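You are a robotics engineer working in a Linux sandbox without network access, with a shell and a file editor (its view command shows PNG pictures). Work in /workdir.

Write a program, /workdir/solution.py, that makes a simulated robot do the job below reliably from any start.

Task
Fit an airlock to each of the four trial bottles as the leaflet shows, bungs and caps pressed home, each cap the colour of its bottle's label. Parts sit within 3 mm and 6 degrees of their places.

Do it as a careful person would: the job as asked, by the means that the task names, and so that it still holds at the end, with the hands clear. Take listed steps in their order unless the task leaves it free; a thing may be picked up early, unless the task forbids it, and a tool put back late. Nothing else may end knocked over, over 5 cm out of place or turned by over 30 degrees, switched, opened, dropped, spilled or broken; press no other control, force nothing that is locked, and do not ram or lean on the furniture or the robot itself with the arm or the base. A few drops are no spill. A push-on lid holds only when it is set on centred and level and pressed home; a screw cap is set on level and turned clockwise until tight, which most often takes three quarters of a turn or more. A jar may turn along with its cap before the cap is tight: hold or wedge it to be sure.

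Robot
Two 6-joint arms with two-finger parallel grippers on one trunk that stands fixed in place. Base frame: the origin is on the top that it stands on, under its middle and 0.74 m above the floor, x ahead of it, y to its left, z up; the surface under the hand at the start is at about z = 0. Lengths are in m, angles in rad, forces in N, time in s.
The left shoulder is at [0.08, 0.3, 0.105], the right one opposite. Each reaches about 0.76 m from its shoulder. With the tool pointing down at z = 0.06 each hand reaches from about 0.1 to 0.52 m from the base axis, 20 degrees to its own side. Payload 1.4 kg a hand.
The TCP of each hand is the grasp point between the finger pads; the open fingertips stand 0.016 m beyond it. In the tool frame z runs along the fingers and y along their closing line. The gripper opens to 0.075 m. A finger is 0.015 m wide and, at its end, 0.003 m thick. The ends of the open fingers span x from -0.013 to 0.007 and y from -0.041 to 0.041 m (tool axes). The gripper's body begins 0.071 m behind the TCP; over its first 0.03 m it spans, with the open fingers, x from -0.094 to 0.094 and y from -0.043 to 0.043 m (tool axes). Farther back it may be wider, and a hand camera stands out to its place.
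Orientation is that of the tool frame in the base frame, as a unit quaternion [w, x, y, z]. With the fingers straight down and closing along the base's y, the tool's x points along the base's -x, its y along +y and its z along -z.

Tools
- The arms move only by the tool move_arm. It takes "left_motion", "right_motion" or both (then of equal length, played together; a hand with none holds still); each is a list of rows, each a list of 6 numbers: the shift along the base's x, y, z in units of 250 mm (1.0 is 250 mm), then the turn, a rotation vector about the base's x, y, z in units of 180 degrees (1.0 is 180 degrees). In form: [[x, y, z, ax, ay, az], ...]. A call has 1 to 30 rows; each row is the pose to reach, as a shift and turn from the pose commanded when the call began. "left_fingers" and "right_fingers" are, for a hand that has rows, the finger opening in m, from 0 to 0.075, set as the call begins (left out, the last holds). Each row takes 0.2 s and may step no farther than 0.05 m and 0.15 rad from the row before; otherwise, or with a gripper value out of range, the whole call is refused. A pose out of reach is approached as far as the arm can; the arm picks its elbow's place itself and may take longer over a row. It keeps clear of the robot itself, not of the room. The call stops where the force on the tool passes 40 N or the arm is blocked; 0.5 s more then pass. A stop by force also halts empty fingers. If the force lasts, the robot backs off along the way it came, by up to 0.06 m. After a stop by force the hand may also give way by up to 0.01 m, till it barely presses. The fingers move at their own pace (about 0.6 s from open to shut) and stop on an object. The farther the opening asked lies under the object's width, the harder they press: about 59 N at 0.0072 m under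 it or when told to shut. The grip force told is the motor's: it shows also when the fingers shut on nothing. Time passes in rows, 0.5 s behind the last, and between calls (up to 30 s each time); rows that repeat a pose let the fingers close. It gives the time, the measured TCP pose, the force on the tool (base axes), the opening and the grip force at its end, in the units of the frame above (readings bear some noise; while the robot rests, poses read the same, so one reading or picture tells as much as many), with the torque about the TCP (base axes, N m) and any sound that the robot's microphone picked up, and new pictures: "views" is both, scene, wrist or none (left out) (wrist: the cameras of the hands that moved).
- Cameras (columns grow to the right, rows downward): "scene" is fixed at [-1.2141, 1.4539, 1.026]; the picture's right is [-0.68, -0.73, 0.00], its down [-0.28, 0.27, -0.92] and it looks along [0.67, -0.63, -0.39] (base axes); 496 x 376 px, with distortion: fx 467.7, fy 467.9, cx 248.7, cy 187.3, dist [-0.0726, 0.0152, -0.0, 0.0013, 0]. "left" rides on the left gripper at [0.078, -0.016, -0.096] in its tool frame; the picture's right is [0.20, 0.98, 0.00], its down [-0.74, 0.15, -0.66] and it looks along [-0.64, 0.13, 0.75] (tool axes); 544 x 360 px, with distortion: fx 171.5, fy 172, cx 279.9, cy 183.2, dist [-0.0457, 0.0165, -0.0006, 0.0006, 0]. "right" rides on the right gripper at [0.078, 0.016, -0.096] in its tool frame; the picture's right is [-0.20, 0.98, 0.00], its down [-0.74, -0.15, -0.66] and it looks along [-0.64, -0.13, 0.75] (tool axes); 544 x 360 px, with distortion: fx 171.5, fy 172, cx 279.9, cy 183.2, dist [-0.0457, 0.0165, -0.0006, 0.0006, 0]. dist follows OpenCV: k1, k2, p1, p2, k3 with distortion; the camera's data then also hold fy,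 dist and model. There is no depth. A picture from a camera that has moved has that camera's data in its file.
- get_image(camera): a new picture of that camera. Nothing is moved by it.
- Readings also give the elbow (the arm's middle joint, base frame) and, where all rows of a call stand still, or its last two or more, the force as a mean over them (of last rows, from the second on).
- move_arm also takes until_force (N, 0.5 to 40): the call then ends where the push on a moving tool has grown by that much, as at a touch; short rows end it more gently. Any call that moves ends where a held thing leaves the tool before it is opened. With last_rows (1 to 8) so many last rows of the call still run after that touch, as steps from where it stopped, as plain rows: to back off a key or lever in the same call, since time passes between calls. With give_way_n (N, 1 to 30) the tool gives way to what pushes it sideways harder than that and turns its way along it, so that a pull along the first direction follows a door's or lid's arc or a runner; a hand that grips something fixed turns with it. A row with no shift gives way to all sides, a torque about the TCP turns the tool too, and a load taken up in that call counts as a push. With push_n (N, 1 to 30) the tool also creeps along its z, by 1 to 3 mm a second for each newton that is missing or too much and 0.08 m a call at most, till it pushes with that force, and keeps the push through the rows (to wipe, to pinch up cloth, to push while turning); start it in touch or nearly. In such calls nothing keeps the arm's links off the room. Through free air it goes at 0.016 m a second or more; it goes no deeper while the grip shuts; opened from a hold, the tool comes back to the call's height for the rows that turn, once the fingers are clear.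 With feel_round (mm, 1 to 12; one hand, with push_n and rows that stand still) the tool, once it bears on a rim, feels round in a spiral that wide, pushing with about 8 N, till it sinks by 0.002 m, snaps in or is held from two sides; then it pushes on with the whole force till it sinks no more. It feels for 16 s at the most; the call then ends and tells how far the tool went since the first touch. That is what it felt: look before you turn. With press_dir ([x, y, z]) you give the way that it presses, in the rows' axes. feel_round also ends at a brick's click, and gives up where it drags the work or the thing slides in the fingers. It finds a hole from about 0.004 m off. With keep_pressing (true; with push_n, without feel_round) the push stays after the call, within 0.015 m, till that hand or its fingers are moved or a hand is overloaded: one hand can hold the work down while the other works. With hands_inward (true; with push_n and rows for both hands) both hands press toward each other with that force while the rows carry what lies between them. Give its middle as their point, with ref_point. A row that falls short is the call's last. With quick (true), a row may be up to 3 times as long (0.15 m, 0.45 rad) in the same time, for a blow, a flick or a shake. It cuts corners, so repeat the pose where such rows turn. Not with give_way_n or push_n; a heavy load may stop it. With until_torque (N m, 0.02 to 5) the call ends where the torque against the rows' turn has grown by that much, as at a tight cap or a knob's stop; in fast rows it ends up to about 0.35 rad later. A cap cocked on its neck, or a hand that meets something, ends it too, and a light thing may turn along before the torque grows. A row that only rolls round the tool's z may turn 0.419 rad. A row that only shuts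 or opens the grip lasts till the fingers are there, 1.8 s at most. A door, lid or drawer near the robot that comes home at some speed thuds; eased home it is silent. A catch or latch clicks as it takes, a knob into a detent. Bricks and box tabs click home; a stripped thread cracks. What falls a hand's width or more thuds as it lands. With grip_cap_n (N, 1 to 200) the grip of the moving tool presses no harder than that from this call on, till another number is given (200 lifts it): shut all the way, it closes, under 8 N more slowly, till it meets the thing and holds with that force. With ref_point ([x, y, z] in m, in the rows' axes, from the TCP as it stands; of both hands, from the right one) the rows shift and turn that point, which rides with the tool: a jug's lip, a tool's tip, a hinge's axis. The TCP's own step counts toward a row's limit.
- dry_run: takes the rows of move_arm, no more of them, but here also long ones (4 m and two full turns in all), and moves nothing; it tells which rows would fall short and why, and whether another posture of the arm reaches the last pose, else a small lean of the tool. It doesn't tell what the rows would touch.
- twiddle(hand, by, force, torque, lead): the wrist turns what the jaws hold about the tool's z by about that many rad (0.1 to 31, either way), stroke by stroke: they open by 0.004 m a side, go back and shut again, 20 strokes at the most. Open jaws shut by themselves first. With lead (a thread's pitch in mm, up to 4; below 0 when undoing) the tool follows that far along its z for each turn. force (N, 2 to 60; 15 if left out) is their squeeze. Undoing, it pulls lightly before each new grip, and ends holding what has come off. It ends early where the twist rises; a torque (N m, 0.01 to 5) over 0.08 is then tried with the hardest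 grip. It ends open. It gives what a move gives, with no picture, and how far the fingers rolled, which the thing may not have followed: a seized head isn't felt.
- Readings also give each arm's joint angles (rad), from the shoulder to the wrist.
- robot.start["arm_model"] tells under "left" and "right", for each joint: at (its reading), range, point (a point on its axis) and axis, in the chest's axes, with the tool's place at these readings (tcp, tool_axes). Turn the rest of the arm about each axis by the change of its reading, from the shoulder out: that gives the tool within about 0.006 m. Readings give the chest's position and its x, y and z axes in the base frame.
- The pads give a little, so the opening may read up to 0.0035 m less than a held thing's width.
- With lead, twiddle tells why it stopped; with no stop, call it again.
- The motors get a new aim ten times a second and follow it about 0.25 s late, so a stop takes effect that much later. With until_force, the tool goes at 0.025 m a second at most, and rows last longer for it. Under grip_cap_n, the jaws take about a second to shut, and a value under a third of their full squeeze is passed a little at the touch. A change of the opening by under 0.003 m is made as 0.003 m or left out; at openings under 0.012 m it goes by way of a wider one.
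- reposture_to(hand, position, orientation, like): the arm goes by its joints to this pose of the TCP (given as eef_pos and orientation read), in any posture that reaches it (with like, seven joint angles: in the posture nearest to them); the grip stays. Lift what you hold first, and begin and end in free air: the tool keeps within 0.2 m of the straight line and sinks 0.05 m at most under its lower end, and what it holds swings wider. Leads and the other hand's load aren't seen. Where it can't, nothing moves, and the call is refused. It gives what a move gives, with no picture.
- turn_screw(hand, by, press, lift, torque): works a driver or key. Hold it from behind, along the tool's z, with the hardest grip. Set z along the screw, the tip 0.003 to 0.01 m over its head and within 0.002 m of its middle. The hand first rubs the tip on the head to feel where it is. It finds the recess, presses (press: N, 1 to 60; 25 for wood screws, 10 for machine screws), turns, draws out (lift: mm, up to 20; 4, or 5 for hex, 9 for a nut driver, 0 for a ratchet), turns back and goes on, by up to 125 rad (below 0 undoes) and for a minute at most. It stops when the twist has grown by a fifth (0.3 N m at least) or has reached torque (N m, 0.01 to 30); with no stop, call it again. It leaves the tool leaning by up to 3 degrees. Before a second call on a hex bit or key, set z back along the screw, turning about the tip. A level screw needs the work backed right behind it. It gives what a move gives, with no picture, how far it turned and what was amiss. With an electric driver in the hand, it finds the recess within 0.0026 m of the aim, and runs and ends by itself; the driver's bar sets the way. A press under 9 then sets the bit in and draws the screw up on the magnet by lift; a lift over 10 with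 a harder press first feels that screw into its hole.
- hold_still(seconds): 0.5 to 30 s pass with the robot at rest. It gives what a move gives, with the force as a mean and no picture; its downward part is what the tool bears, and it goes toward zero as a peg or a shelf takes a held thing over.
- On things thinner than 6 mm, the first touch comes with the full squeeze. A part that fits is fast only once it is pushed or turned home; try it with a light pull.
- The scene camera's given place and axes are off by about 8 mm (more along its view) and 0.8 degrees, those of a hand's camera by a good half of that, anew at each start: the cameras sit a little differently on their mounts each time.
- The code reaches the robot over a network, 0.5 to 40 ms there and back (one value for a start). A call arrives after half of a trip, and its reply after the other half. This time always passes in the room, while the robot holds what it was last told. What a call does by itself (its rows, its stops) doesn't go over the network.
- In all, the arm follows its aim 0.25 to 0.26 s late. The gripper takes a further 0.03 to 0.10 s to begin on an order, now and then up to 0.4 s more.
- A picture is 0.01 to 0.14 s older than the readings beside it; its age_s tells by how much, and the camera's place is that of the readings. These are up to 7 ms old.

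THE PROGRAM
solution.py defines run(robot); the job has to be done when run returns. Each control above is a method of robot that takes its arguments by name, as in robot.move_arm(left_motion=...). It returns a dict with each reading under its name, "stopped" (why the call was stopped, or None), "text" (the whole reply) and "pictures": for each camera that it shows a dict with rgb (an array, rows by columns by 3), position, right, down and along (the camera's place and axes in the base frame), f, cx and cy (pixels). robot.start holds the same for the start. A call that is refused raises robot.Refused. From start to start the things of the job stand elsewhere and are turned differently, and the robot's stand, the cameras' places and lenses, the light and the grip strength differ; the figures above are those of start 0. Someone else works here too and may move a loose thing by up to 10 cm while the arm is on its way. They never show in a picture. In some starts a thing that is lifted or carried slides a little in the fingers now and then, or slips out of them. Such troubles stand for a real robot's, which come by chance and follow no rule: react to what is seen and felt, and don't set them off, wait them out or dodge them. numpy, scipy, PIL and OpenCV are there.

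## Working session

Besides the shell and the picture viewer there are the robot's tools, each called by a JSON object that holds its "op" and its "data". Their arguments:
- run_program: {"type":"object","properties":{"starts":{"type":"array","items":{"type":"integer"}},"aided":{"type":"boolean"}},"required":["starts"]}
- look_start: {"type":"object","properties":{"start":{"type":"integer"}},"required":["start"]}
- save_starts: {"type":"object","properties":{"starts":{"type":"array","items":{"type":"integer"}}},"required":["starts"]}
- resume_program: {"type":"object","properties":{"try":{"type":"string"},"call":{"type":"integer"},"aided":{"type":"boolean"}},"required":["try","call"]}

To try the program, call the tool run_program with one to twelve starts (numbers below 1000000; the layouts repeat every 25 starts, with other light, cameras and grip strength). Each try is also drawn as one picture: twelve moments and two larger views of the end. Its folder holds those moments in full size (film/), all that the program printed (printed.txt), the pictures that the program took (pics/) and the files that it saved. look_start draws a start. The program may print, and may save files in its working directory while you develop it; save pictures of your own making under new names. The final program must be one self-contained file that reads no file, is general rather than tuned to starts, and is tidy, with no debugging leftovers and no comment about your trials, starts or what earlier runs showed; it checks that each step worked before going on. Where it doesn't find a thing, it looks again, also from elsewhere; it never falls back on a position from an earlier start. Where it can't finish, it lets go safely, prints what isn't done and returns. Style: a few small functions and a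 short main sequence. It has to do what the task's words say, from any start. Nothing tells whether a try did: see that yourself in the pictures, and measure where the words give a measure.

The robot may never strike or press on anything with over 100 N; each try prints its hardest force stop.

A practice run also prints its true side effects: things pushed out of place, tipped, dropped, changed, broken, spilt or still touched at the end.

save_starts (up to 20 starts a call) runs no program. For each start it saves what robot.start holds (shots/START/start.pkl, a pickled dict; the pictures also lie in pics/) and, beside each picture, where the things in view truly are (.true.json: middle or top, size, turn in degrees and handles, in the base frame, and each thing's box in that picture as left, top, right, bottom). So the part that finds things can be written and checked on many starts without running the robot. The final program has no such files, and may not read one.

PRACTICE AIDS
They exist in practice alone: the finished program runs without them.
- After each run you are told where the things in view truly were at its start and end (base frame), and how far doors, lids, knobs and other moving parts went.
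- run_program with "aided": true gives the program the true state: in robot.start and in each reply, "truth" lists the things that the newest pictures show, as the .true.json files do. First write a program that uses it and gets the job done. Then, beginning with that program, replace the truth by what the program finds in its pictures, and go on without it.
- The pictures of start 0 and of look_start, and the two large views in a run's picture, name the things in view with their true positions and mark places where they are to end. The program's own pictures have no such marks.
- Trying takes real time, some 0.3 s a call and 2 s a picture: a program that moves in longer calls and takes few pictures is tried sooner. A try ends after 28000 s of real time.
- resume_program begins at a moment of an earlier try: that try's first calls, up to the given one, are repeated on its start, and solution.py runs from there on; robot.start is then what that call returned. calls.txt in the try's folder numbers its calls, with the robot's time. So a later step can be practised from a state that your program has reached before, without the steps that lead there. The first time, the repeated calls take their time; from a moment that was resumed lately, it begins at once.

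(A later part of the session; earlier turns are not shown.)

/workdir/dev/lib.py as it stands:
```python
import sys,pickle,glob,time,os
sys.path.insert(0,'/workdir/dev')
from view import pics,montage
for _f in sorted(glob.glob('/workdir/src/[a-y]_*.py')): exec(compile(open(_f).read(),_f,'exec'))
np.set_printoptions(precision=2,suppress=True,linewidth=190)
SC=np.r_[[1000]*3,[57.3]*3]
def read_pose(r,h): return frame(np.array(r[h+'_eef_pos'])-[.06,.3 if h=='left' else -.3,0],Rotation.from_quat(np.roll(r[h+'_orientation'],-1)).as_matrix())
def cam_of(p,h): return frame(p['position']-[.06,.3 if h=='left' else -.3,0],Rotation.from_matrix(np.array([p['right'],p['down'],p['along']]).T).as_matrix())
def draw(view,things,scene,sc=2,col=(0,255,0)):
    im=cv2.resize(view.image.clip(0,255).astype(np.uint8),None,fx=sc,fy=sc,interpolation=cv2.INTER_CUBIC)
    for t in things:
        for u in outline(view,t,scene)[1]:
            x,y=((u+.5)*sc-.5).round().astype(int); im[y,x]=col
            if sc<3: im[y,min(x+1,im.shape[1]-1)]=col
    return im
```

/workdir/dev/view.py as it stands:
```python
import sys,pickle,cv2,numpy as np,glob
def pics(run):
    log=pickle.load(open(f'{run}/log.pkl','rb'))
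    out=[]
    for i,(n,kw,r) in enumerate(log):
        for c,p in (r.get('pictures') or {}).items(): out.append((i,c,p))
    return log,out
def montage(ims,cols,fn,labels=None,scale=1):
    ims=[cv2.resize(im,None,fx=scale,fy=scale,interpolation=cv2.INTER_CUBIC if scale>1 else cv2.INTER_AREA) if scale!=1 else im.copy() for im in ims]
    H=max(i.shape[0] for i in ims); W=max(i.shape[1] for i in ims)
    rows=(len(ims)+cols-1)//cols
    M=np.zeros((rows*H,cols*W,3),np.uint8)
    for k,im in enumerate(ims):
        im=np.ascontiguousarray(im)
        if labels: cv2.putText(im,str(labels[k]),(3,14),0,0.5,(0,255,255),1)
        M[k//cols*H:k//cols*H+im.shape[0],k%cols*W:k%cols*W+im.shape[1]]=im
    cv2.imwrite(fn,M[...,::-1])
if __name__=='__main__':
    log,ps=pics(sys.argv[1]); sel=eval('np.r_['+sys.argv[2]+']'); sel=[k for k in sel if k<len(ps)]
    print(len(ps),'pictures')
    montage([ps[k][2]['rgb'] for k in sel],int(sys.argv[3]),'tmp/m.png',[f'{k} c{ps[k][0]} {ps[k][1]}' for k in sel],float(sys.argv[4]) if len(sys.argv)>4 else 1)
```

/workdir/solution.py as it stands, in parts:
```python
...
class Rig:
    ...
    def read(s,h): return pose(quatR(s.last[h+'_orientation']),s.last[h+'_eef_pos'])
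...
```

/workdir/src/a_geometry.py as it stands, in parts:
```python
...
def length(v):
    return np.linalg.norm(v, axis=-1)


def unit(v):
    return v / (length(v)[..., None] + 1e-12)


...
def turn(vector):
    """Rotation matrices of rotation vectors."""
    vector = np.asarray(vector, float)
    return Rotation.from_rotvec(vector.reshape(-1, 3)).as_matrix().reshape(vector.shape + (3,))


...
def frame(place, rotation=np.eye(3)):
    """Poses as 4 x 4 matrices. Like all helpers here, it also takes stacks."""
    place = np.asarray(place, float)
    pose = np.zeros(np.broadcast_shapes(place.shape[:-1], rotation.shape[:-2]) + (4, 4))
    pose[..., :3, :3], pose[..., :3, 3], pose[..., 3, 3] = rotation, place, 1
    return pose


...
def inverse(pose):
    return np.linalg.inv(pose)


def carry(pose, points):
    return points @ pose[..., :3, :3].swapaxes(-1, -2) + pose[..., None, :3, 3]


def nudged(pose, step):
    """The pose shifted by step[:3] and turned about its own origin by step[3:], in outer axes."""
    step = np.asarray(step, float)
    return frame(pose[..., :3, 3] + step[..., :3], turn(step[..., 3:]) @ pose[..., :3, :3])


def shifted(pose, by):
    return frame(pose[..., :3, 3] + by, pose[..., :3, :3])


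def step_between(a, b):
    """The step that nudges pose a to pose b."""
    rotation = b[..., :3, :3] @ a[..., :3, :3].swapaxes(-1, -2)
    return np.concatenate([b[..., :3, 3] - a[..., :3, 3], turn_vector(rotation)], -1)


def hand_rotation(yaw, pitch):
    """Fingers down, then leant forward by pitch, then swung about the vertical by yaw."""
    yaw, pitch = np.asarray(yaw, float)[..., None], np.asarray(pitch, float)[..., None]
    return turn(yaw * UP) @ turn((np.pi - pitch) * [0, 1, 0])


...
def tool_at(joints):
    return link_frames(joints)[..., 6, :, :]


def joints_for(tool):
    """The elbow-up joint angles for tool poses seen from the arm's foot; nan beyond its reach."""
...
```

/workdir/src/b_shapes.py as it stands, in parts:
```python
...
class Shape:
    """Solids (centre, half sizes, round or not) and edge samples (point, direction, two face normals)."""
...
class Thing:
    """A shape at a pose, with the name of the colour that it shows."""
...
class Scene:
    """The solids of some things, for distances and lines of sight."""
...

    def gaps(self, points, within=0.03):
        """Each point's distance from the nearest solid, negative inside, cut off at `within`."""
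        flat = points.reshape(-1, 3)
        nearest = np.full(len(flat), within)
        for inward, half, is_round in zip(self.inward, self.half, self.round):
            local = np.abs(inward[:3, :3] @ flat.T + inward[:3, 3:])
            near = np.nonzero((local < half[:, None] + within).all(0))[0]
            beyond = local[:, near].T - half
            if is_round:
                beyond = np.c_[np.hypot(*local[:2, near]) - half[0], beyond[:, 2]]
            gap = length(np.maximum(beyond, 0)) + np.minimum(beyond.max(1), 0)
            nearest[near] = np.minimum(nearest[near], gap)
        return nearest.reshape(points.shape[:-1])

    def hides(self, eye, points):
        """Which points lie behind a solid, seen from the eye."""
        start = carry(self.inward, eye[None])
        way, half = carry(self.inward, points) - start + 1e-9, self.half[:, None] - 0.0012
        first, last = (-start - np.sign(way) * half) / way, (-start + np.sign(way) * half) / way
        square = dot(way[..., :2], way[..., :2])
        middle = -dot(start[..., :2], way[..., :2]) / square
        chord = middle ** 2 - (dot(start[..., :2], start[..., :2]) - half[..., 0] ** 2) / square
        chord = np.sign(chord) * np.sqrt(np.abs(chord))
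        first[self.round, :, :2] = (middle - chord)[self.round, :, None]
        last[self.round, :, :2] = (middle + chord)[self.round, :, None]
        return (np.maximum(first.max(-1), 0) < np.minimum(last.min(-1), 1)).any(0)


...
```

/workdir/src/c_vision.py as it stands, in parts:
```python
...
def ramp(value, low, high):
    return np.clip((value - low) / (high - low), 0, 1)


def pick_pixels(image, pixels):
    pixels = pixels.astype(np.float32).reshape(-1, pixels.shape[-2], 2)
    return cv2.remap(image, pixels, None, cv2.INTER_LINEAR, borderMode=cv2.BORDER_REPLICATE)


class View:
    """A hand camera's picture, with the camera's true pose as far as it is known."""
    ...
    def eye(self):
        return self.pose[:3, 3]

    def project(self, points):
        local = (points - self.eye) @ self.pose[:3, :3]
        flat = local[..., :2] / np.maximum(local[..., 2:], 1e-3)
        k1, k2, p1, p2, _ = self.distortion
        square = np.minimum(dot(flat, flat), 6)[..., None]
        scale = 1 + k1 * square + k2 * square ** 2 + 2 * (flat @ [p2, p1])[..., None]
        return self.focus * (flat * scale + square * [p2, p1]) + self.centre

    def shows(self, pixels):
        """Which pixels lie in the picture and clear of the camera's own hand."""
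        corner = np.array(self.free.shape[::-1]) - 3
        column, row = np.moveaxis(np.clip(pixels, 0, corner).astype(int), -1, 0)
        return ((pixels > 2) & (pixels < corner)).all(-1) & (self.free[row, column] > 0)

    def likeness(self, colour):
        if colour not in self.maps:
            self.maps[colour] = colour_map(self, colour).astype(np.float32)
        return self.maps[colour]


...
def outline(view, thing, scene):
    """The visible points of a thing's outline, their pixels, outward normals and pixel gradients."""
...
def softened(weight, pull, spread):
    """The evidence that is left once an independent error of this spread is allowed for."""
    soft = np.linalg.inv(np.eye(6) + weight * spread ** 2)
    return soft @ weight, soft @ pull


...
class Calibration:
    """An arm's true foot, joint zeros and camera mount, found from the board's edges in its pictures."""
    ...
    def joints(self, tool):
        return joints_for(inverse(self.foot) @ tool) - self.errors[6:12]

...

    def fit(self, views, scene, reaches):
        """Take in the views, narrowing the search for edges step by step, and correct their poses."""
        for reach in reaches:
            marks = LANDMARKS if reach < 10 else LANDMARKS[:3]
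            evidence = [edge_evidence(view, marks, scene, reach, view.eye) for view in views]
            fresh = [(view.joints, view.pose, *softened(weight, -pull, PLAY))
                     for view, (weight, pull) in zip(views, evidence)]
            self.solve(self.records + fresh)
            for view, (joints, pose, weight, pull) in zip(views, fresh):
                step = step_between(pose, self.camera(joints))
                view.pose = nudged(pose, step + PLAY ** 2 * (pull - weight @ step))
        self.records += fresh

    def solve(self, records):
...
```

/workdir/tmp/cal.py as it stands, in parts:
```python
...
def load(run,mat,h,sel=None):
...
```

View /workdir/tmp/m.png

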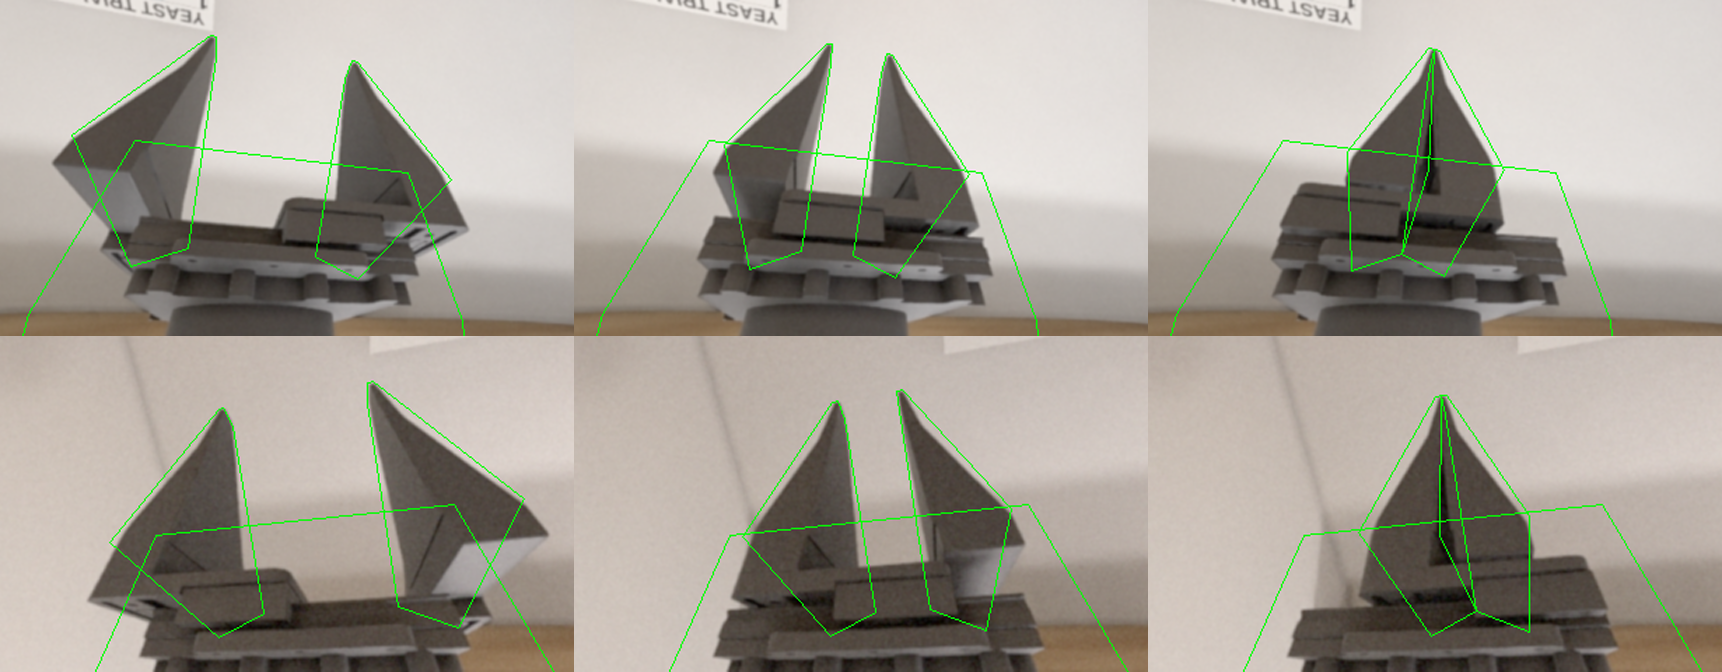

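```bash
cd /workdir; cat > src/e_arms.py <<'E'
# ---------------------------------------------------------------------------- the arms

WIDE_OPEN = 0.075
FINGER = np.array([[7, 0, 11], [-6, 0, 11], [7, 3, 11], [-6, 3, 11], [7, 0, -80], [7, 28, -62], [7, 28, -82],
                   [-58, 0, -40], [-90, 0, -60], [-90, 28, -80]]) / 1000
PALM = np.array([[x, y, z] for x in (-94, 7) for y in (-46, 46) for z in (-66, -140)]) / 1000

# Balls (x, y, z, radius) that cover a finger, the rest of the hand, and the upper arm, forearm and wrist.
FINGER_BALLS = np.array([[4, 1, 9, 3], [-4, 1, 9, 3], [2, 3, 1, 5], [-9, 3, 0, 5], [0, 6, -11, 7], [-17, 6, -12, 7],
                         [-3, 9, -26, 11], [-28, 8, -27, 11], [-8, 14, -48, 17], [-44, 14, -52, 18],
                         [-76, 14, -69, 20], [-8, 14, -72, 18]]) / 1000
HAND_BALLS = np.array([[-18, 24, -82, 27], [-18, -24, -82, 27], [-68, 24, -82, 29], [-68, -24, -82, 29],
                       [-44, 0, -120, 37], [-44, 0, -166, 38], [5, 0, -124, 11], [30, 0, -121, 12],
                       [55, 0, -118, 17]]) / 1000
LINK_BALLS = {1: np.array([[0, 0, 190, 45], [0, 0, 264, 58]]) / 1000,
              2: np.array([[-50, 0, 50, 50], [-60, 0, 100, 40], [-60, 0, 150, 40], [-60, 0, 200, 40]]) / 1000,
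              3: np.array([[0, 0, 0, 47], [-66, 0, 74, 44], [-40, 0, 30, 38]]) / 1000}
CAMERA_BALL = np.array([0, 0, -0.018, 0.021])


class Trouble(Exception):
    """A step did not go as planned."""


def eased(count):
    share = np.arange(1, count + 1) / count
    return share * share * (3 - 2 * share)


class Arm:
    """One arm: its readings, what it holds, and its moves, all in true poses in the board's frame."""

    def __init__(self, robot, side):
        self.robot, self.side, self.load = robot, side, None
        self.foot = np.array([*robot.start["arm_model"][side]["point"][0][:2], 0])
        self.take(robot.start)
        self.aim = self.reading
        picture = robot.start["pictures"][side]
        axes = Rotation.from_matrix(np.transpose([picture[k] for k in ("right", "down", "along")])).as_matrix()
        self.model = Calibration(frame(self.foot), inverse(self.reading) @ frame(picture["position"] - self.foot, axes))

    def take(self, reply):
        rotation = Rotation.from_quat(np.roll(reply[self.side + "_orientation"], -1)).as_matrix()
        self.reading = frame(np.array(reply[self.side + "_eef_pos"]) - self.foot, rotation)
        self.joints, self.opening = joints_for(self.reading), reply[self.side + "_gripper_width"]

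    @property
    def tool(self):
        return self.model.tool(self.joints)

    def send(self, aims, fingers=None, **options):
        """Play aims, given as the arm would read them. Returns why it stopped, if it did."""
        if fingers is not None:
            options[self.side + "_fingers"] = float(np.clip(fingers, 0, WIDE_OPEN))
        for first in range(0, len(aims), 30):
            rows = step_between(self.aim, np.array(aims[first:first + 30])) / np.repeat([0.25, np.pi], 3)
            reply = self.robot.move_arm(**{self.side + "_motion": rows.tolist()}, **options)
            self.take(reply)
            self.aim = aims[first:first + 30][-1]
            if reply["stopped"] or "push_n" in options:
                self.aim = self.reading
                return reply["stopped"]

    def swing(self, joints, **options):
        """Go straight in joint space."""
        start = joints_for(self.aim)
        samples = tool_at(start + np.linspace(0, 1, 21)[:, None] * (joints - start))
        steps = step_between(samples[:-1], samples[1:])
        count = int(30 * max(length(steps[:, :3]).max() / 0.04, length(steps[:, 3:]).max() / 0.13)) + 1
        aims = tool_at(start + np.append(eased(count), 1)[:, None] * (joints - start))
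        stopped = self.send(aims, **options)
        miss = step_between(self.aim, self.reading)
        self.aim = nudged(self.aim, 0.5 * miss)
        if stopped or length(miss[:3]) > 0.02 or length(miss[3:]) > 0.1:
            self.aim = self.reading
            raise Trouble(f"the {self.side} arm was held up ({stopped or 'it fell short'})")

    def glide(self, tool, pace=0.012, gain=1.0, **options):
        """Go straight to a pose nearby, making up for what the arm misses its aim by at present."""
        step = gain * step_between(self.reading, tool_at(self.model.joints(tool)))
        if np.isnan(step).any():
            raise Trouble(f"the {self.side} arm cannot reach that far")
        count = int(1.5 * max(length(step[:3]) / pace, length(step[3:]) / 0.1)) + 1
        return self.send(nudged(self.aim, eased(count)[:, None] * step), **options)

    def settle(self, tool, tolerance=0.0006):
        for _ in range(4):
            miss = step_between(self.tool, tool)
            if length(miss[:3]) < tolerance and length(miss[3:]) < 0.015:
                return
            self.glide(tool, gain=0.7)

    def set_fingers(self, opening, **options):
        self.send([self.aim] * 2, opening, **options)

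    def look(self):
        view = View(self.robot.get_image(camera=self.side)["pictures"][self.side], self.joints, self.model.mount)
        for corners in (PALM, *((FINGER + [0, self.opening / 2, 0]) * [1, side, 1] for side in (1, -1))):
            cv2.fillConvexPoly(view.free, cv2.convexHull(view.project(corners).round().astype(np.int32)), 0)
        view.free = cv2.erode(view.free, np.ones((5, 5), np.uint8))
        view.pose = self.model.camera(self.joints)
        return view

    def balls(self, joints, opening, load=None):
        """Centres and radii of balls that cover the arm, and the load (balls in the tool's frame)."""
        finger = FINGER_BALLS + [0, opening / 2, 0, 0]
        camera = np.append(carry(self.model.mount, CAMERA_BALL[None, :3]), CAMERA_BALL[3])
        hand = np.vstack([finger, finger * [1, -1, 1, 1], HAND_BALLS, camera] + ([] if load is None else [load]))
        links, groups = self.model.links(joints), {**LINK_BALLS, 6: hand}
        centres = np.concatenate([carry(links[..., i, :, :], group[:, :3]) for i, group in groups.items()], -2)
        return centres, np.concatenate([group[:, 3] for group in groups.values()])

    def clearance(self, joints, scene, opening, load=None):
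        centres, radii = self.balls(joints, opening, load)
        return (scene.gaps(centres, 0.08) - radii).min(-1)

    def as_thing(self):
        centres, radii = self.balls(self.joints, self.opening)
        return Thing(Shape(np.c_[centres, np.outer(radii, [1, 1, 0.85]), np.ones(len(radii))], []), np.eye(4))


def joint_slack(joints):
    """How far the joints are from their nearest limit; negative for a pose out of reach."""
    return np.nan_to_num(np.minimum(joints - JOINT_LOW, JOINT_HIGH - joints).min(-1), nan=-1)
E
cat > tmp/survey_opt.py <<'E'
import sys; sys.path.insert(0,'dev')
from lib import *
rng=np.random.default_rng(0)
class FR: start=pickle.load(open('shots/2/start.pkl','rb'))
FR.get_image=lambda s,camera: FR.start
arm=Arm(FR(),'left'); v0=arm.look(); S=Scene(FURNITURE)
boards=[(.355,0),(.305,.05),(.305,-.05),(.355,.05),(.355,-.05)]
def setb(b): arm.model.rough_foot=frame([.06-b[0],.3-b[1],0])
N=6000
par=np.c_[rng.uniform(.12,.5,N),rng.uniform(.12,.5,N),rng.uniform(.15,.27,N),rng.uniform(-130,130,N),rng.uniform(-30,50,N)]
par=np.c_[par[:,:3].round(2),(par[:,3:]/10).round()*10]
q=joints_for(frame(par[:,:3]-[.06,.3,0],hand_rotation(*np.radians(par[:,3:]).T))); ok=joint_slack(q)>.12; par,q=par[ok],q[ok]
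ok=np.ones(len(q),bool); SS=Scene(FURNITURE+[Thing(box(1,1,0,.1),np.eye(4))])
for b in boards:
    setb(b); ok&=arm.clearance(q,SS,.075)>.02
    c,r=arm.balls(q,.075); ok&=((c[...,1]+b[1]-r).min(1)>.03)
ok&=np.hypot(par[:,0]-.06,par[:,1]-.3)>.17
par,q=par[ok][:500],q[ok][:500]; print(len(q))
def jac(f,q):
    m=arm.model; T=f(q); out=[]
    for e in np.eye(18)*1e-5:
        m.errors=e; out.append(step_between(T,f(q))/1e-5)
    m.errors=np.zeros(18); return np.moveaxis(np.array(out),0,1)
gx,gy=np.meshgrid(np.arange(.1,.62,.03),np.arange(-.02,.56,.03))
H=[];Cv=[];JW=[]
for b in boards[:3]:
    setb(b); Jc=jac(arm.model.camera,q); h=[];cv=[]
    cells=np.c_[gx.ravel()-b[0],gy.ravel()-b[1],np.full(gx.size,.025)]; cells=cells[S.gaps(cells)>.012]; cells=cells[(cells[:,0]<.17)|(cells[:,1]>.23)]
    for i in range(len(q)):
        v0.pose=arm.model.camera(q[i]); W=np.zeros((6,6))
        for t in [MAT,RACK]:
            P,u,n,g=outline(v0,t,S); s=np.c_[g,np.cross(P-v0.eye,g)]; W+=s.T@s*.7
        W=softened(W,np.zeros(6),PLAY)[0]; h.append(Jc[i].T@W@Jc[i])
        d=cells-v0.eye; cv.append((v0.shows(v0.project(cells))&~S.hides(v0.eye,cells))*ramp(length(d),.45,.25)*ramp(-unit(d)[:,2],.3,.6))
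    H.append(np.array(h)); Cv.append(np.array(cv))
    M=400; wp=np.r_[np.c_[rng.uniform(-.2,.2,M),rng.uniform(.05,.45,M),np.full(M,.02)],NECKS[rng.integers(0,4,M)]+[0,0,.05]]
    wq=arm.model.joints(frame(wp,hand_rotation(np.r_[rng.uniform(-2,2,M),rng.uniform(-1.3,0,M)],np.r_[rng.uniform(-.5,.7,M),rng.uniform(.5,1.3,M)]))); wq=wq[joint_slack(wq)>.05]
    Jw=jac(arm.model.tool,wq)[:,:,:3]; JW.append((Jw@Jw.swapaxes(1,2)).mean(0))
def cost(sel,show=False):
    e=np.mean([np.sqrt(np.trace(np.linalg.solve(h[sel].sum(0)+np.diag(ERROR_SPREAD**-2),j))) for h,j in zip(H,JW)])*1000
    c=np.mean([np.mean(np.exp(-c[sel].sum(0))) for c in Cv]); z=np.mean([np.mean(c[sel].sum(0)<.8) for c in Cv])
    if show: print('err mm',e,'cover',c,z)
    return e+6*c+4*z
for n in(7,9):
    sel=list(rng.choice(len(q),n))
    for it in range(4*n):
        k=it%n; sel[k]=int(np.argmin([cost(sel[:k]+[i]+sel[k+1:]) for i in range(len(q))]))
    cost(sel,1); sel.sort(key=lambda i:q[i,5]); print(np.c_[par[sel],np.degrees(q[sel]).round()])
E
python3 tmp/survey_opt.py
```

```text
500Traceback (most recent call last):
  File "/workdir/tmp/survey_opt.py", line 33, in <module>
    W=softened(W,np.zeros(6),PLAY)[0]; h.append(Jc[i].T@W@Jc[i])
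                                                ~~~~~~~^~
ValueError: matmul: Input operand 1 has a mismatch in its core dimension 0, with gufunc signature (n?,k),(k,m?)->(n?,m?) (size 6 is different from 18)
```

```bash
cd /workdir; sed -i 's/h.append(Jc\[i\].T@W@Jc\[i\])/h.append(Jc[i]@W@Jc[i].T)/' tmp/survey_opt.py; time python3 tmp/survey_opt.py
```

```text
500
err mm 1.3447440667345354 cover 0.21502555408503202 0.06870992742901431
[[   0.37    0.18    0.18  100.    -20.     -5.      4.     94.     77.     19.   -105.  ]
 [   0.17    0.14    0.16  -50.     40.    -59.    -45.    130.     55.     -6.     -7.  ]
 [   0.46    0.36    0.2   -10.     20.      9.     25.     56.     80.      6.     18.  ]
 [   0.39    0.18    0.17  -40.     40.    -15.     -7.    107.     43.     16.     20.  ]
 [   0.23    0.32    0.15  -40.     20.     11.    -28.    119.     76.     15.     49.  ]
 [   0.32    0.39    0.15  -80.    -30.     -6.      5.    104.     80.    -29.     72.  ]
 [   0.32    0.39    0.15  -80.    -30.     -6.      5.    104.     80.    -29.     72.  ]]
err mm 1.0903791443499773 cover 0.15023792383804999 0.03326992179243289
[[   0.47    0.13    0.17  100.    -30.     -7.     24.     75.     71.     28.   -110.  ]
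 [   0.37    0.4     0.16  120.    -20.     35.     11.     90.     81.     20.    -84.  ]
 [   0.17    0.15    0.18  -10.     20.    -57.    -23.    109.     80.    -15.    -45.  ]
 [   0.49    0.37    0.18   20.     20.      9.     32.     50.     78.     -4.    -10.  ]
 [   0.39    0.18    0.17  -40.     40.    -15.     -7.    107.     43.     16.     20.  ]
 [   0.18    0.43    0.15   20.     10.     45.    -20.    114.     77.      4.     25.  ]
 [   0.15    0.14    0.21 -100.     30.    -50.    -28.    106.     81.     23.     46.  ]
 [   0.32    0.39    0.15  -80.    -30.     -6.      5.    104.     80.    -29.     72.  ]
 [   0.36    0.32    0.15 -110.    -30.    -20.      1.    108.     71.    -30.     90.  ]]
real	0m9.383s
user	0m9.175s
sys	0m0.068s
```

```bash
cd /workdir; cat > src/f_routes.py <<'E'
# ---------------------------------------------------------------------------- routes

RANDOM = np.random.default_rng(0)


def free_lines(arm, starts, ends, scene, opening, load, margins):
    """Which straight lines in joint space keep their distance; it may be less at their two ends."""
    starts, ends = np.broadcast_arrays(starts, ends)
    span = np.abs(ends - starts) @ [0.45, 0.45, 0.35, 0.25, 0.18, 0.12]
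    share = np.linspace(0, 1, int(span.max() / 0.025) + 3)
    along = span[:, None] * share
    needed = np.minimum(margins[0] + 0.08 * along, margins[1] + 0.08 * (span[:, None] - along)).clip(None, 0.018)
    joints = starts[:, None] + share[:, None] * (ends - starts)[:, None]
    return (arm.clearance(joints, scene, opening, load) >= needed).all(1)


def route(arm, goal, scene, opening, load=None):
    """Joint angles to pass on the way to the goal, found among random stops in between."""
    start = arm.joints
    first, last = arm.clearance(np.array([start, goal]), scene, opening, load) - 0.002
    if free_lines(arm, start[None], goal, scene, opening, load, (first, last))[0]:
        return [goal]
    for spread in (0.2, 0.35, 0.6):
        stops = start + RANDOM.uniform(0, 1, (300, 1)) * (goal - start) + RANDOM.normal(0, spread, (300, 6))
        stops = stops.clip(JOINT_LOW + 0.12, JOINT_HIGH - 0.12)
        stops = stops[(arm.clearance(stops, scene, opening, load) > 0.025) & (stops[:, 2] > 0.6)]
        stops = stops[np.argsort(length(stops - start) + length(stops - goal))[:60]]
        if not len(stops):
            continue
        early = free_lines(arm, start, stops, scene, opening, load, (first, 1))
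        late = free_lines(arm, stops, goal, scene, opening, load, (1, last))
        if (early & late).any():
            return [stops[np.argmax(early & late)], goal]
        for stop in stops[early][:8] if late.any() else []:
            joined = free_lines(arm, stop, stops[late][:12], scene, opening, load, (1, 1))
            if joined.any():
                return [stop, stops[late][np.argmax(joined)], goal]
    raise Trouble(f"no free way for the {arm.side} arm")
E
python3 - <<'E'
p='/workdir/src/c_vision.py'; s=open(p).read()
s=s.replace('''    def fit(self, views, scene, reaches):
''','''    def find_board(self, views):
        """Move the origin to where the pictures best show the dark mat on the wooden table."""
        share = np.linspace(-1, 1, 15)
        rim = np.array([[t, side] for t in share for side in (-1, 1)] + [[side, t] for t in share for side in (-1, 1)])
        band = np.pad(np.vstack([rim * (MAT_HALF + 0.025), rim * (MAT_HALF - 0.025)]), [(0, 0), (0, 1)])
        middles = np.mgrid[0.22:0.45:0.01, -0.13:0.135:0.01, 0:1].reshape(3, -1).T
        wood, seen = 0, 0
        for view in views:
            pixels = view.project(middles[:, None] + band)
            shown = view.shows(pixels)
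            wood, seen = wood + shown * pick_pixels(view.likeness("wood"), pixels), seen + shown
        outside, inside = np.split((wood - seen * np.sum(wood) / np.sum(seen)) / (seen + 1), 2, axis=1)
        self.rough_foot = shifted(self.rough_foot, -middles[np.argmax((outside - inside).sum(1))])
        for view in views:
            view.pose = self.camera(view.joints)

    def fit(self, views, scene, reaches):
''')
open(p,'w').write(s)
E
cat > src/g_survey.py <<'E'
# ---------------------------------------------------------------------------- the first look round

# Poses of the left hand (x, y, z in the base frame, yaw and pitch in degrees); the right hand mirrors them.
SURVEY = [(0.48, 0.36, 0.19, 20, 20), (0.37, 0.40, 0.16, 120, -20), (0.44, 0.17, 0.19, 100, -25),
          (0.39, 0.18, 0.19, -40, 40), (0.35, 0.30, 0.16, -110, -30), (0.32, 0.39, 0.15, -80, -30),
          (0.16, 0.14, 0.20, -80, 35), (0.17, 0.15, 0.18, -10, 20), (0.25, 0.30, 0.17, -30, 15),
          (0.18, 0.43, 0.15, 20, 10)]
REST = (0.22, 0.42, 0.27, 25, 40)
UNSEEN = [Thing(box(1, 1, -0.2, 0.1) + box(0.07, 0.23, 0, 0.15, x=0.27) + box(0.2, 1, 0, 1, x=0.78), np.eye(4))]


def posture(arm, pose):
    x, y, z, yaw, pitch = np.array(pose) * ([1, -1, 1, -1, 1] if arm.side == "right" else 1)
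    return joints_for(frame([x, y, z] - arm.foot, hand_rotation(*np.radians([yaw, pitch]))))


def look_round(arm):
    """Pictures from all survey poses, on ways that are safe wherever the board lies."""
    scene, views = Scene(UNSEEN), []
    arm.swing(joints_for(frame(arm.reading[:3, 3] + 0.05 * UP, turn([0, -0.15, 0]) @ arm.reading[:3, :3])),
              fingers=WIDE_OPEN)
    for pose in [*SURVEY, REST]:
        for joints in route(arm, posture(arm, pose), scene, WIDE_OPEN):
            arm.swing(joints)
        views.append(arm.look())
    return views
E
cat > dev/tail_log.py <<'E'


import pickle, time
class Logged:
    def __init__(s,robot):
        s.robot=robot; s.start=robot.start; s.Refused=robot.Refused; s.log=[('start',{},robot.start)]; s.last=robot.start; s.truth={}
    def __getattr__(s,name):
        def call(**kw):
            r=getattr(s.robot,name)(**kw); s.log.append((name,kw,r))
            if 'time' in r: s.last=r
            return r
        return call
    def save(s): pickle.dump(s.log,open('log.pkl','wb'))
E
cat > dev/e4.py <<'E'
def run(robot):
    robot=Logged(robot)
    try:
        for side in('left','right'):
            arm=Arm(robot,side); V=look_round(arm); arm.model.find_board(V); arm.model.fit(V,Scene(FURNITURE),[28,22,16,12,9,6,4,3,2,2])
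    finally: robot.save()
E
cat > dev/build.sh <<'E'
#!/bin/bash
# usage: build.sh [dev tail files]
cd /workdir; python3 - "$@" <<'P'
import glob,sys
s='\n\n'.join(open(f).read() for f in sorted(glob.glob('src/*_*.py')))
for f in sys.argv[1:]: s+=open(f).read()
open('solution.py','w').write(s); compile(s,'solution.py','exec')
P
E
chmod +x dev/build.sh; dev/build.sh dev/tail_log.py dev/e4.py
cat > tmp/t.py <<'E'
import sys; sys.path.insert(0,'dev')
from lib import *
class FR:
    def __init__(s,n): s.start=pickle.load(open(f'shots/{n}/start.pkl','rb')); s.r=dict(s.start); s.n=0
    def get_image(s,camera): return s.start
    def move_arm(s,**kw):
        for h in('left','right'):
            if h+'_motion' in kw:
                rows=np.array(kw[h+'_motion'])*np.repeat([.25,np.pi],3); T=nudged(read_pose(s.r,h),rows); s.n+=len(rows)
                st=step_between(np.r_[[read_pose(s.r,h)],T[:-1]],T); assert length(st[:,:3]).max()<.05 and length(st[:,3:]).max()<.15
                T=T[-1]; s.r[h+'_eef_pos']=T[:3,3]+[.06,.3 if h=='left' else -.3,0]; s.r[h+'_orientation']=np.roll(Rotation.from_matrix(T[:3,:3]).as_quat(),1); print(len(rows),end=' ')
        return s.r
for n in(2,9):
  r=FR(n)
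  for h in('left','right'):
    a=Arm(r,h); t=time.time(); print([round(float(joint_slack(posture(a,p))),2) for p in SURVEY+[REST]],a.clearance(np.array([posture(a,p) for p in SURVEY]),Scene(UNSEEN),.075)*1000); look_round(a); print(r.n,time.time()-t)
E
python3 tmp/t.py
```

```text
[0.15, 0.13, 0.15, 0.71, 0.21, 0.14, 0.32, 0.14, 0.19, 0.2, 0.22] [ 8.97 22.   22.   22.   11.76 22.   22.   22.   22.   22.  ]
3 6 24 12 30 2 Traceback (most recent call last):
  File "/workdir/tmp/t.py", line 16, in <module>
    a=Arm(r,h); t=time.time(); print([round(float(joint_slack(posture(a,p))),2) for p in SURVEY+[REST]],a.clearance(np.array([posture(a,p) for p in SURVEY]),Scene(UNSEEN),.075)*1000); look_round(a); print(r.n,time.time()-t)
                                                                                                                                                                                        ~~~~~~~~~~^^^
  File "/workdir/src/g_survey.py", line 23, in look_round
    for joints in route(arm, posture(arm, pose), scene, WIDE_OPEN):
                  ~~~~~^^^^^^^^^^^^^^^^^^^^^^^^^^^^^^^^^^^^^^^^^^^
  File "/workdir/src/f_routes.py", line 38, in route
    raise Trouble(f"no free way for the {arm.side} arm")
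lib.Trouble: no free way for the left arm
```

```bash
cd /workdir; python3 - <<'E'
p='/workdir/src/b_shapes.py'; s=open(p).read()
a=s.index('    def gaps('); b=s.index('    def hides(')
s=s[:a]+'''    def gaps(self, centres, radii=0.0):
        """Each ball's distance from the nearest solid: negative for an overlap, 0.03 at the most."""
        flat, radii = centres.reshape(-1, 3), np.broadcast_to(radii, centres.shape[:-1]).ravel()
        nearest = radii + 0.03
        for inward, half, is_round in zip(self.inward, self.half, self.round):
            local = np.abs(inward[:3, :3] @ flat.T + inward[:3, 3:])
            near = np.nonzero((local - half[:, None]).max(0) < nearest)[0]
            beyond = local[:, near].T - half
            if is_round:
                beyond = np.c_[np.hypot(*local[:2, near]) - half[0], beyond[:, 2]]
            gap = length(np.maximum(beyond, 0)) + np.minimum(beyond.max(1), 0)
            nearest[near] = np.minimum(nearest[near], gap)
        return (nearest - radii).reshape(centres.shape[:-1])

'''+s[b:]
open(p,'w').write(s)
p='/workdir/src/e_arms.py'; s=open(p).read()
s=s.replace('''        centres, radii = self.balls(joints, opening, load)
        return (scene.gaps(centres, 0.08) - radii).min(-1)''','''        return scene.gaps(*self.balls(joints, opening, load)).min(-1)''')
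open(p,'w').write(s)
p='/workdir/src/g_survey.py'; s=open(p).read()
s=s.replace('(0.48, 0.36, 0.19, 20, 20)','(0.46, 0.36, 0.19, 20, 20)').replace('(0.35, 0.30, 0.16, -110, -30)','(0.35, 0.32, 0.16, -110, -30)')
open(p,'w').write(s)
E
python3 tmp/t.py; dev/build.sh dev/tail_log.py dev/e4.py
```

```text
[0.2, 0.13, 0.15, 0.71, 0.25, 0.14, 0.32, 0.14, 0.19, 0.2, 0.22] [29.04 30.   30.   30.   14.45 30.   30.   25.28 30.   30.  ]
3 6 24 12 30 2 15 9 7 2 8 12 17 7 5 12 8 179 0.22436904907226562
[0.2, 0.13, 0.15, 0.71, 0.25, 0.14, 0.32, 0.14, 0.19, 0.2, 0.22] [29.04 30.   30.   30.   14.45 30.   30.   25.28 30.   30.  ]
3 6 24 12 30 2 13 13 6 4 12 9 17 6 7 12 8 363 0.10828566551208496
[0.2, 0.13, 0.15, 0.71, 0.25, 0.14, 0.32, 0.14, 0.19, 0.2, 0.22] [29.04 30.   30.   30.   14.45 30.   30.   25.28 30.   30.  ]
3 13 24 12 30 2 11 14 4 6 10 7 17 6 4 12 8 183 0.1113581657409668
[0.2, 0.13, 0.15, 0.71, 0.25, 0.14, 0.32, 0.14, 0.19, 0.2, 0.22] [29.04 30.   30.   30.   14.45 30.   30.   25.28 30.   30.  ]
3 6 24 12 30 2 10 15 7 4 11 7 17 6 4 12 8 361 0.10677838325500488
```

{"op": "run_program", "data": {"starts": [100,101,103,105], "aided": true}}

```text
start 100: the program ran to its end; ended at 93 s after 56 calls; force stops 0; side effects: none; picture: runs/007_start100/film.png
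truly, at the start (base frame, m): airlock body middle [0.222, 0.349, 0.026], turned 114.0 degrees; inner cup middle [0.2, -0.14, 0.028], turned -4.0 degrees; airlock body middle [0.388, 0.338, 0.026], turned 116.0 degrees; inner cup middle [0.216, -0.195, 0.028], turned 38.0 degrees; airlock body middle [0.491, 0.381, 0.026], turned -9.0 degrees; inner cup middle [0.372, -0.251, 0.028], turned -95.0 degrees; airlock body middle [0.525, 0.288, 0.046], turned -82.0 degrees; inner cup middle [0.273, -0.201, 0.028], turned 163.0 degrees; bored bung middle [0.17, 0.3, 0.016], turned -94.0 degrees; red airlock cap middle [0.484, -0.393, 0.013], turned -30.0 degrees; bored bung middle [0.261, 0.232, 0.025], turned 80.0 degrees; yellow airlock cap middle [0.277, -0.386, 0.015], turned 110.0 degrees; bored bung middle [0.325, 0.375, 0.025], turned 72.0 degrees; green airlock cap middle [0.278, -0.292, 0.017], turned -125.0 degrees; bored bung middle [0.349, 0.279, 0.025], turned 17.0 degrees; blue airlock cap middle [0.369, -0.335, 0.017], turned -32.0 degrees
truly, at the end (base frame, m): airlock body middle [0.222, 0.349, 0.026], turned 114.0 degrees; inner cup middle [0.2, -0.14, 0.028], turned -4.0 degrees; airlock body middle [0.388, 0.338, 0.026], turned 116.0 degrees; inner cup middle [0.216, -0.195, 0.028], turned 38.0 degrees; airlock body middle [0.491, 0.381, 0.026], turned -9.0 degrees; airlock body middle [0.525, 0.288, 0.046], turned -82.0 degrees; inner cup middle [0.273, -0.201, 0.028], turned 163.0 degrees; bored bung middle [0.17, 0.3, 0.016], turned -94.0 degrees; red airlock cap middle [0.484, -0.393, 0.013], turned -30.0 degrees; bored bung middle [0.261, 0.232, 0.025], turned 80.0 degrees; yellow airlock cap middle [0.277, -0.386, 0.015], turned 110.0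 degrees; bored bung middle [0.325, 0.375, 0.025], turned 72.0 degrees; green airlock cap middle [0.278, -0.292, 0.017], turned -125.0 degrees; bored bung middle [0.349, 0.279, 0.025], turned 17.0 degrees; blue airlock cap middle [0.369, -0.335, 0.017], turned -32.0 degrees

start 101: the program ran to its end; ended at 92 s after 56 calls; force stops 0; side effects: none; picture: runs/007_start101/film.png
truly, at the start (base frame, m): airlock body middle [0.395, 0.275, 0.056], turned -90.0 degrees; inner cup middle [0.306, -0.349, 0.01], turned -177.0 degrees; airlock body middle [0.328, 0.407, 0.026], turned 2.0 degrees; inner cup middle [0.514, -0.315, 0.028], turned 51.0 degrees; airlock body middle [0.498, 0.44, 0.046], turned -153.0 degrees; inner cup middle [0.541, -0.235, 0.01], turned -93.0 degrees; airlock body middle [0.348, 0.328, 0.026], turned -6.0 degrees; inner cup middle [0.466, -0.301, 0.028], turned 178.0 degrees; bored bung middle [0.494, 0.38, 0.025], turned 150.0 degrees; red airlock cap middle [0.316, -0.231, 0.017], turned -146.0 degrees; bored bung middle [0.298, 0.356, 0.025], turned 89.0 degrees; bored bung middle [0.219, 0.408, 0.025], turned -36.0 degrees; green airlock cap middle [0.247, -0.242, 0.017], turned -116.0 degrees; bored bung middle [0.421, 0.409, 0.025], turned 25.0 degrees; blue airlock cap middle [0.391, -0.188, 0.017], turned -166.0 degrees; black work board middle [0.355, 0.05, 0.018], turned -90.0 degrees
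truly, at the end (base frame, m): airlock body middle [0.395, 0.275, 0.056], turned -90.0 degrees; inner cup middle [0.306, -0.349, 0.01], turned -177.0 degrees; airlock body middle [0.328, 0.407, 0.026], turned 2.0 degrees; inner cup middle [0.514, -0.315, 0.028], turned 51.0 degrees; airlock body middle [0.498, 0.44, 0.046], turned -153.0 degrees; inner cup middle [0.541, -0.235, 0.01], turned -93.0 degrees; airlock body middle [0.348, 0.328, 0.026], turned -6.0 degrees; inner cup middle [0.466, -0.301, 0.028], turned 178.0 degrees; bored bung middle [0.494, 0.38, 0.025], turned 150.0 degrees; red airlock cap middle [0.316, -0.231, 0.017], turned -146.0 degrees; bored bung middle [0.298, 0.356, 0.025], turned 89.0 degrees; bored bung middle [0.219, 0.408, 0.025], turned -36.0 degrees; green airlock cap middle [0.247, -0.242, 0.017], turned -116.0 degrees; bored bung middle [0.421, 0.409, 0.025], turned 25.0 degrees; yeast trial stand middle [0.295, 0.05, 0.078], turned -90.0 degrees

start 103: the program ran to its end; ended at 92 s after 56 calls; force stops 0; side effects: none; picture: runs/007_start103/film.png
truly, at the start (base frame, m): airlock body middle [0.523, 0.321, 0.046], turned 179.0 degrees; inner cup middle [0.256, -0.265, 0.028], turned -17.0 degrees; airlock body middle [0.338, 0.347, 0.026], turned 140.0 degrees; inner cup middle [0.242, -0.358, 0.019], turned 143.0 degrees; airlock body middle [0.206, 0.267, 0.026], turned -40.0 degrees; inner cup middle [0.416, -0.353, 0.01], turned -6.0 degrees; airlock body middle [0.453, 0.383, 0.026], turned -99.0 degrees; inner cup middle [0.415, -0.218, 0.028], turned -52.0 degrees; bored bung middle [0.271, 0.452, 0.015], turned 172.0 degrees; red airlock cap middle [0.399, -0.278, 0.017], turned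 115.0 degrees; bored bung middle [0.389, 0.457, 0.016], turned 128.0 degrees; yellow airlock cap middle [0.33, -0.315, 0.017], turned -84.0 degrees; bored bung middle [0.261, 0.27, 0.025], turned -5.0 degrees; bored bung middle [0.222, 0.427, 0.025], turned -94.0 degrees; blue airlock cap middle [0.314, -0.179, 0.017], turned 102.0 degrees; black work board middle [0.355, 0.05, 0.018], turned -90.0 degrees
truly, at the end (base frame, m): airlock body middle [0.523, 0.321, 0.046], turned 179.0 degrees; airlock body middle [0.338, 0.347, 0.026], turned 140.0 degrees; inner cup middle [0.242, -0.358, 0.019], turned 143.0 degrees; airlock body middle [0.206, 0.267, 0.026], turned -40.0 degrees; inner cup middle [0.416, -0.353, 0.01], turned -6.0 degrees; airlock body middle [0.453, 0.383, 0.026], turned -99.0 degrees; bored bung middle [0.271, 0.452, 0.015], turned 172.0 degrees; red airlock cap middle [0.399, -0.278, 0.017], turned 115.0 degrees; bored bung middle [0.389, 0.457, 0.016], turned 128.0 degrees; bored bung middle [0.261, 0.27, 0.025], turned -5.0 degrees; green airlock cap middle [0.523, -0.214, 0.014], turned 30.0 degrees; bored bung middle [0.222, 0.427, 0.025], turned -94.0 degrees; yeast trial stand middle [0.295, 0.05, 0.078], turned -90.0 degrees

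start 105: the program ran to its end; ended at 93 s after 56 calls; force stops 0; side effects: none; picture: runs/007_start105/film.png
truly, at the start (base frame, m): airlock body middle [0.242, 0.317, 0.026], turned -70.0 degrees; inner cup middle [0.218, -0.206, 0.028], turned 117.0 degrees; airlock body middle [0.335, 0.317, 0.026], turned -100.0 degrees; inner cup middle [0.392, -0.414, 0.028], turned 98.0 degrees; airlock body middle [0.465, 0.175, 0.056], turned -90.0 degrees; inner cup middle [0.454, -0.317, 0.028], turned 108.0 degrees; airlock body middle [0.36, 0.207, 0.037], turned -25.0 degrees; inner cup middle [0.286, -0.35, 0.028], turned -15.0 degrees; bored bung middle [0.544, 0.324, 0.015], turned -84.0 degrees; red airlock cap middle [0.377, -0.281, 0.017], turned 135.0 degrees; bored bung middle [0.282, 0.213, 0.025], turned 2.0 degrees; yellow airlock cap middle [0.452, -0.441, 0.013], turned -34.0 degrees; bored bung middle [0.46, 0.323, 0.025], turned 108.0 degrees; green airlock cap middle [0.247, -0.41, 0.017], turned -168.0 degrees; bored bung middle [0.341, 0.236, 0.025], turned 147.0 degrees; blue airlock cap middle [0.464, -0.375, 0.017], turned 13.0 degrees
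truly, at the end (base frame, m): airlock body middle [0.242, 0.317, 0.026], turned -70.0 degrees; inner cup middle [0.218, -0.206, 0.028], turned 117.0 degrees; airlock body middle [0.335, 0.317, 0.026], turned -100.0 degrees; inner cup middle [0.392, -0.414, 0.028], turned 98.0 degrees; airlock body middle [0.465, 0.175, 0.056], turned -90.0 degrees; inner cup middle [0.454, -0.317, 0.028], turned 108.0 degrees; airlock body middle [0.36, 0.207, 0.037], turned -25.0 degrees; inner cup middle [0.286, -0.35, 0.028], turned -15.0 degrees; bored bung middle [0.544, 0.324, 0.015], turned -84.0 degrees; red airlock cap middle [0.377, -0.281, 0.017], turned 135.0 degrees; yellow airlock cap middle [0.452, -0.441, 0.013], turned -34.0 degrees; bored bung middle [0.46, 0.323, 0.025], turned 108.0 degrees; green airlock cap middle [0.247, -0.41, 0.017], turned -168.0 degrees; blue airlock cap middle [0.464, -0.375, 0.017], turned 13.0 degrees; yeast trial stand middle [0.295, -0.05, 0.078], turned -90.0 degrees
```

```bash
cd /workdir; cat >> dev/lib.py <<'E'
class Replay:
    "Arms and calibrated survey views from a logged run"
    def __init__(s,run,n=11):
        s.log=pickle.load(open(run+'/log.pkl','rb')); s.start=s.log[0][2]; s.Refused=KeyError
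        s.arms={h:Arm(s,h) for h in('left','right')}; s.views={h:[] for h in s.arms}; s.truth={}
        for i,(name,kw,r) in enumerate(s.log):
            if 'time' in r and 'left_eef_pos' in r:
                for a in s.arms.values(): a.take(r)
            if all(len(v)>=n for v in s.views.values()): break
            for t in r.get('truth',[]): s.truth[tuple(t['centre'])]=t
            if name=='get_image' and kw['camera']!='scene':
                s.r=r; s.views[kw['camera']].append(s.arms[kw['camera']].look())
        s.at=i
    def get_image(s,camera): return s.r
    def calibrate(s):
        for h,a in s.arms.items():
            a.model.find_board(s.views[h]); a.model.fit(s.views[h],Scene(FURNITURE),[28,22,16,12,9,6,4,3,2,2])
        return s
E
cat > tmp/t.py <<'E'
import sys; sys.path.insert(0,'dev')
from lib import *
S=Scene(FURNITURE)
for run in sorted(glob.glob('runs/007*')):
    R=Replay(run); t=time.time(); R.calibrate()
    for h,a in R.arms.items():
        e=a.model.errors; print(run,h,round(time.time()-t,1),a.foot-a.model.rough_foot[:3,3],e[:6]*SC,e[6:12]*57.3,e[12:]*SC,np.std([step_between(v.pose,a.model.camera(v.joints)) for v in R.views[h]],0)*SC)
print(list(R.truth.values())[0])
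montage([draw(v,LANDMARKS,S,1)[:300] for h in R.views for v in R.views[h]],4,'tmp/m.png',scale=.85)
E
python3 tmp/t.py
```

```text
runs/007_start100 left 1.3 [0.36 0.01 0.  ] [ 0.18  8.55 -4.05  0.   -0.78  0.01] [ 0.05  0.52 -0.42 -1.14 -0.02  2.03] [-0.4   3.62  1.36 -0.09 -0.35  0.  ] [0.31 0.14 0.15 0.03 0.03 0.05]
runs/007_start100 right 1.3 [0.35 0.   0.  ] [-3.99 -1.24 -3.6  -0.18 -0.45 -0.01] [-0.09  0.32 -0.44  0.39 -0.36  2.19] [10.3  -1.73 -7.02 -0.17 -0.49  0.05] [0.36 0.25 0.16 0.03 0.04 0.03]
runs/007_start101 left 1.2 [0.35 0.04 0.  ] [-1.06 -9.98 -6.55  0.02 -0.38  0.03] [ 0.21  0.42 -0.98  1.77  0.67  0.4 ] [-1.57  1.17 -8.38 -0.28 -0.26 -0.  ] [0.31 0.23 0.29 0.02 0.03 0.05]
runs/007_start101 right 1.2 [0.35 0.04 0.  ] [  1.92 -12.15  -9.18  -0.11  -0.51  -0.05] [-0.29  0.37 -1.17  2.54 -1.02  3.94] [-3.98  3.04 -7.02  0.13  0.12  0.03] [0.39 0.27 0.11 0.03 0.04 0.04]
runs/007_start103 left 1.3 [0.37 0.07 0.  ] [19.76 17.07 -4.88  0.13 -0.8   0.04] [ 0.26  0.94 -0.71  1.48  0.77  4.39] [-5.06 -1.69  2.07  0.04  0.04  0.08] [0.29 0.31 0.18 0.04 0.04 0.04]
runs/007_start103 right 1.3 [0.34 0.04 0.  ] [-18.57  -9.2   -7.01  -0.1    0.25  -0.06] [-0.39  0.08 -2.02  1.12 -0.2   1.17] [ 0.27 -0.11 -5.62 -0.18 -0.32  0.02] [0.19 0.19 0.11 0.03 0.03 0.05]
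runs/007_start105 left 1.3 [ 0.35 -0.05  0.  ] [-11.86  -4.56  -0.79   0.1   -0.28   0.05] [ 0.29  0.37 -0.34 -1.43  0.06  5.28] [ 4.5   1.66 -6.66  0.11 -0.13  0.06] [0.19 0.22 0.17 0.04 0.03 0.05]
runs/007_start105 right 1.3 [ 0.37 -0.04  0.  ] [12.88 10.89 -5.68  0.01  0.    0.04] [ 0.25  0.27 -1.21  0.54  0.98  0.06] [  6.84   1.6  -11.42  -0.14  -0.29  -0.  ] [0.43 0.3  0.25 0.04 0.05 0.04]
{'name': 'airlock body', 'centre': [0.242, 0.317, 0.026], 'size': [0.034, 0.034, 0.092], 'yaw': -70.0, 'tilt': 90, 'foot_top_z': [0.006, 0.046]}
```

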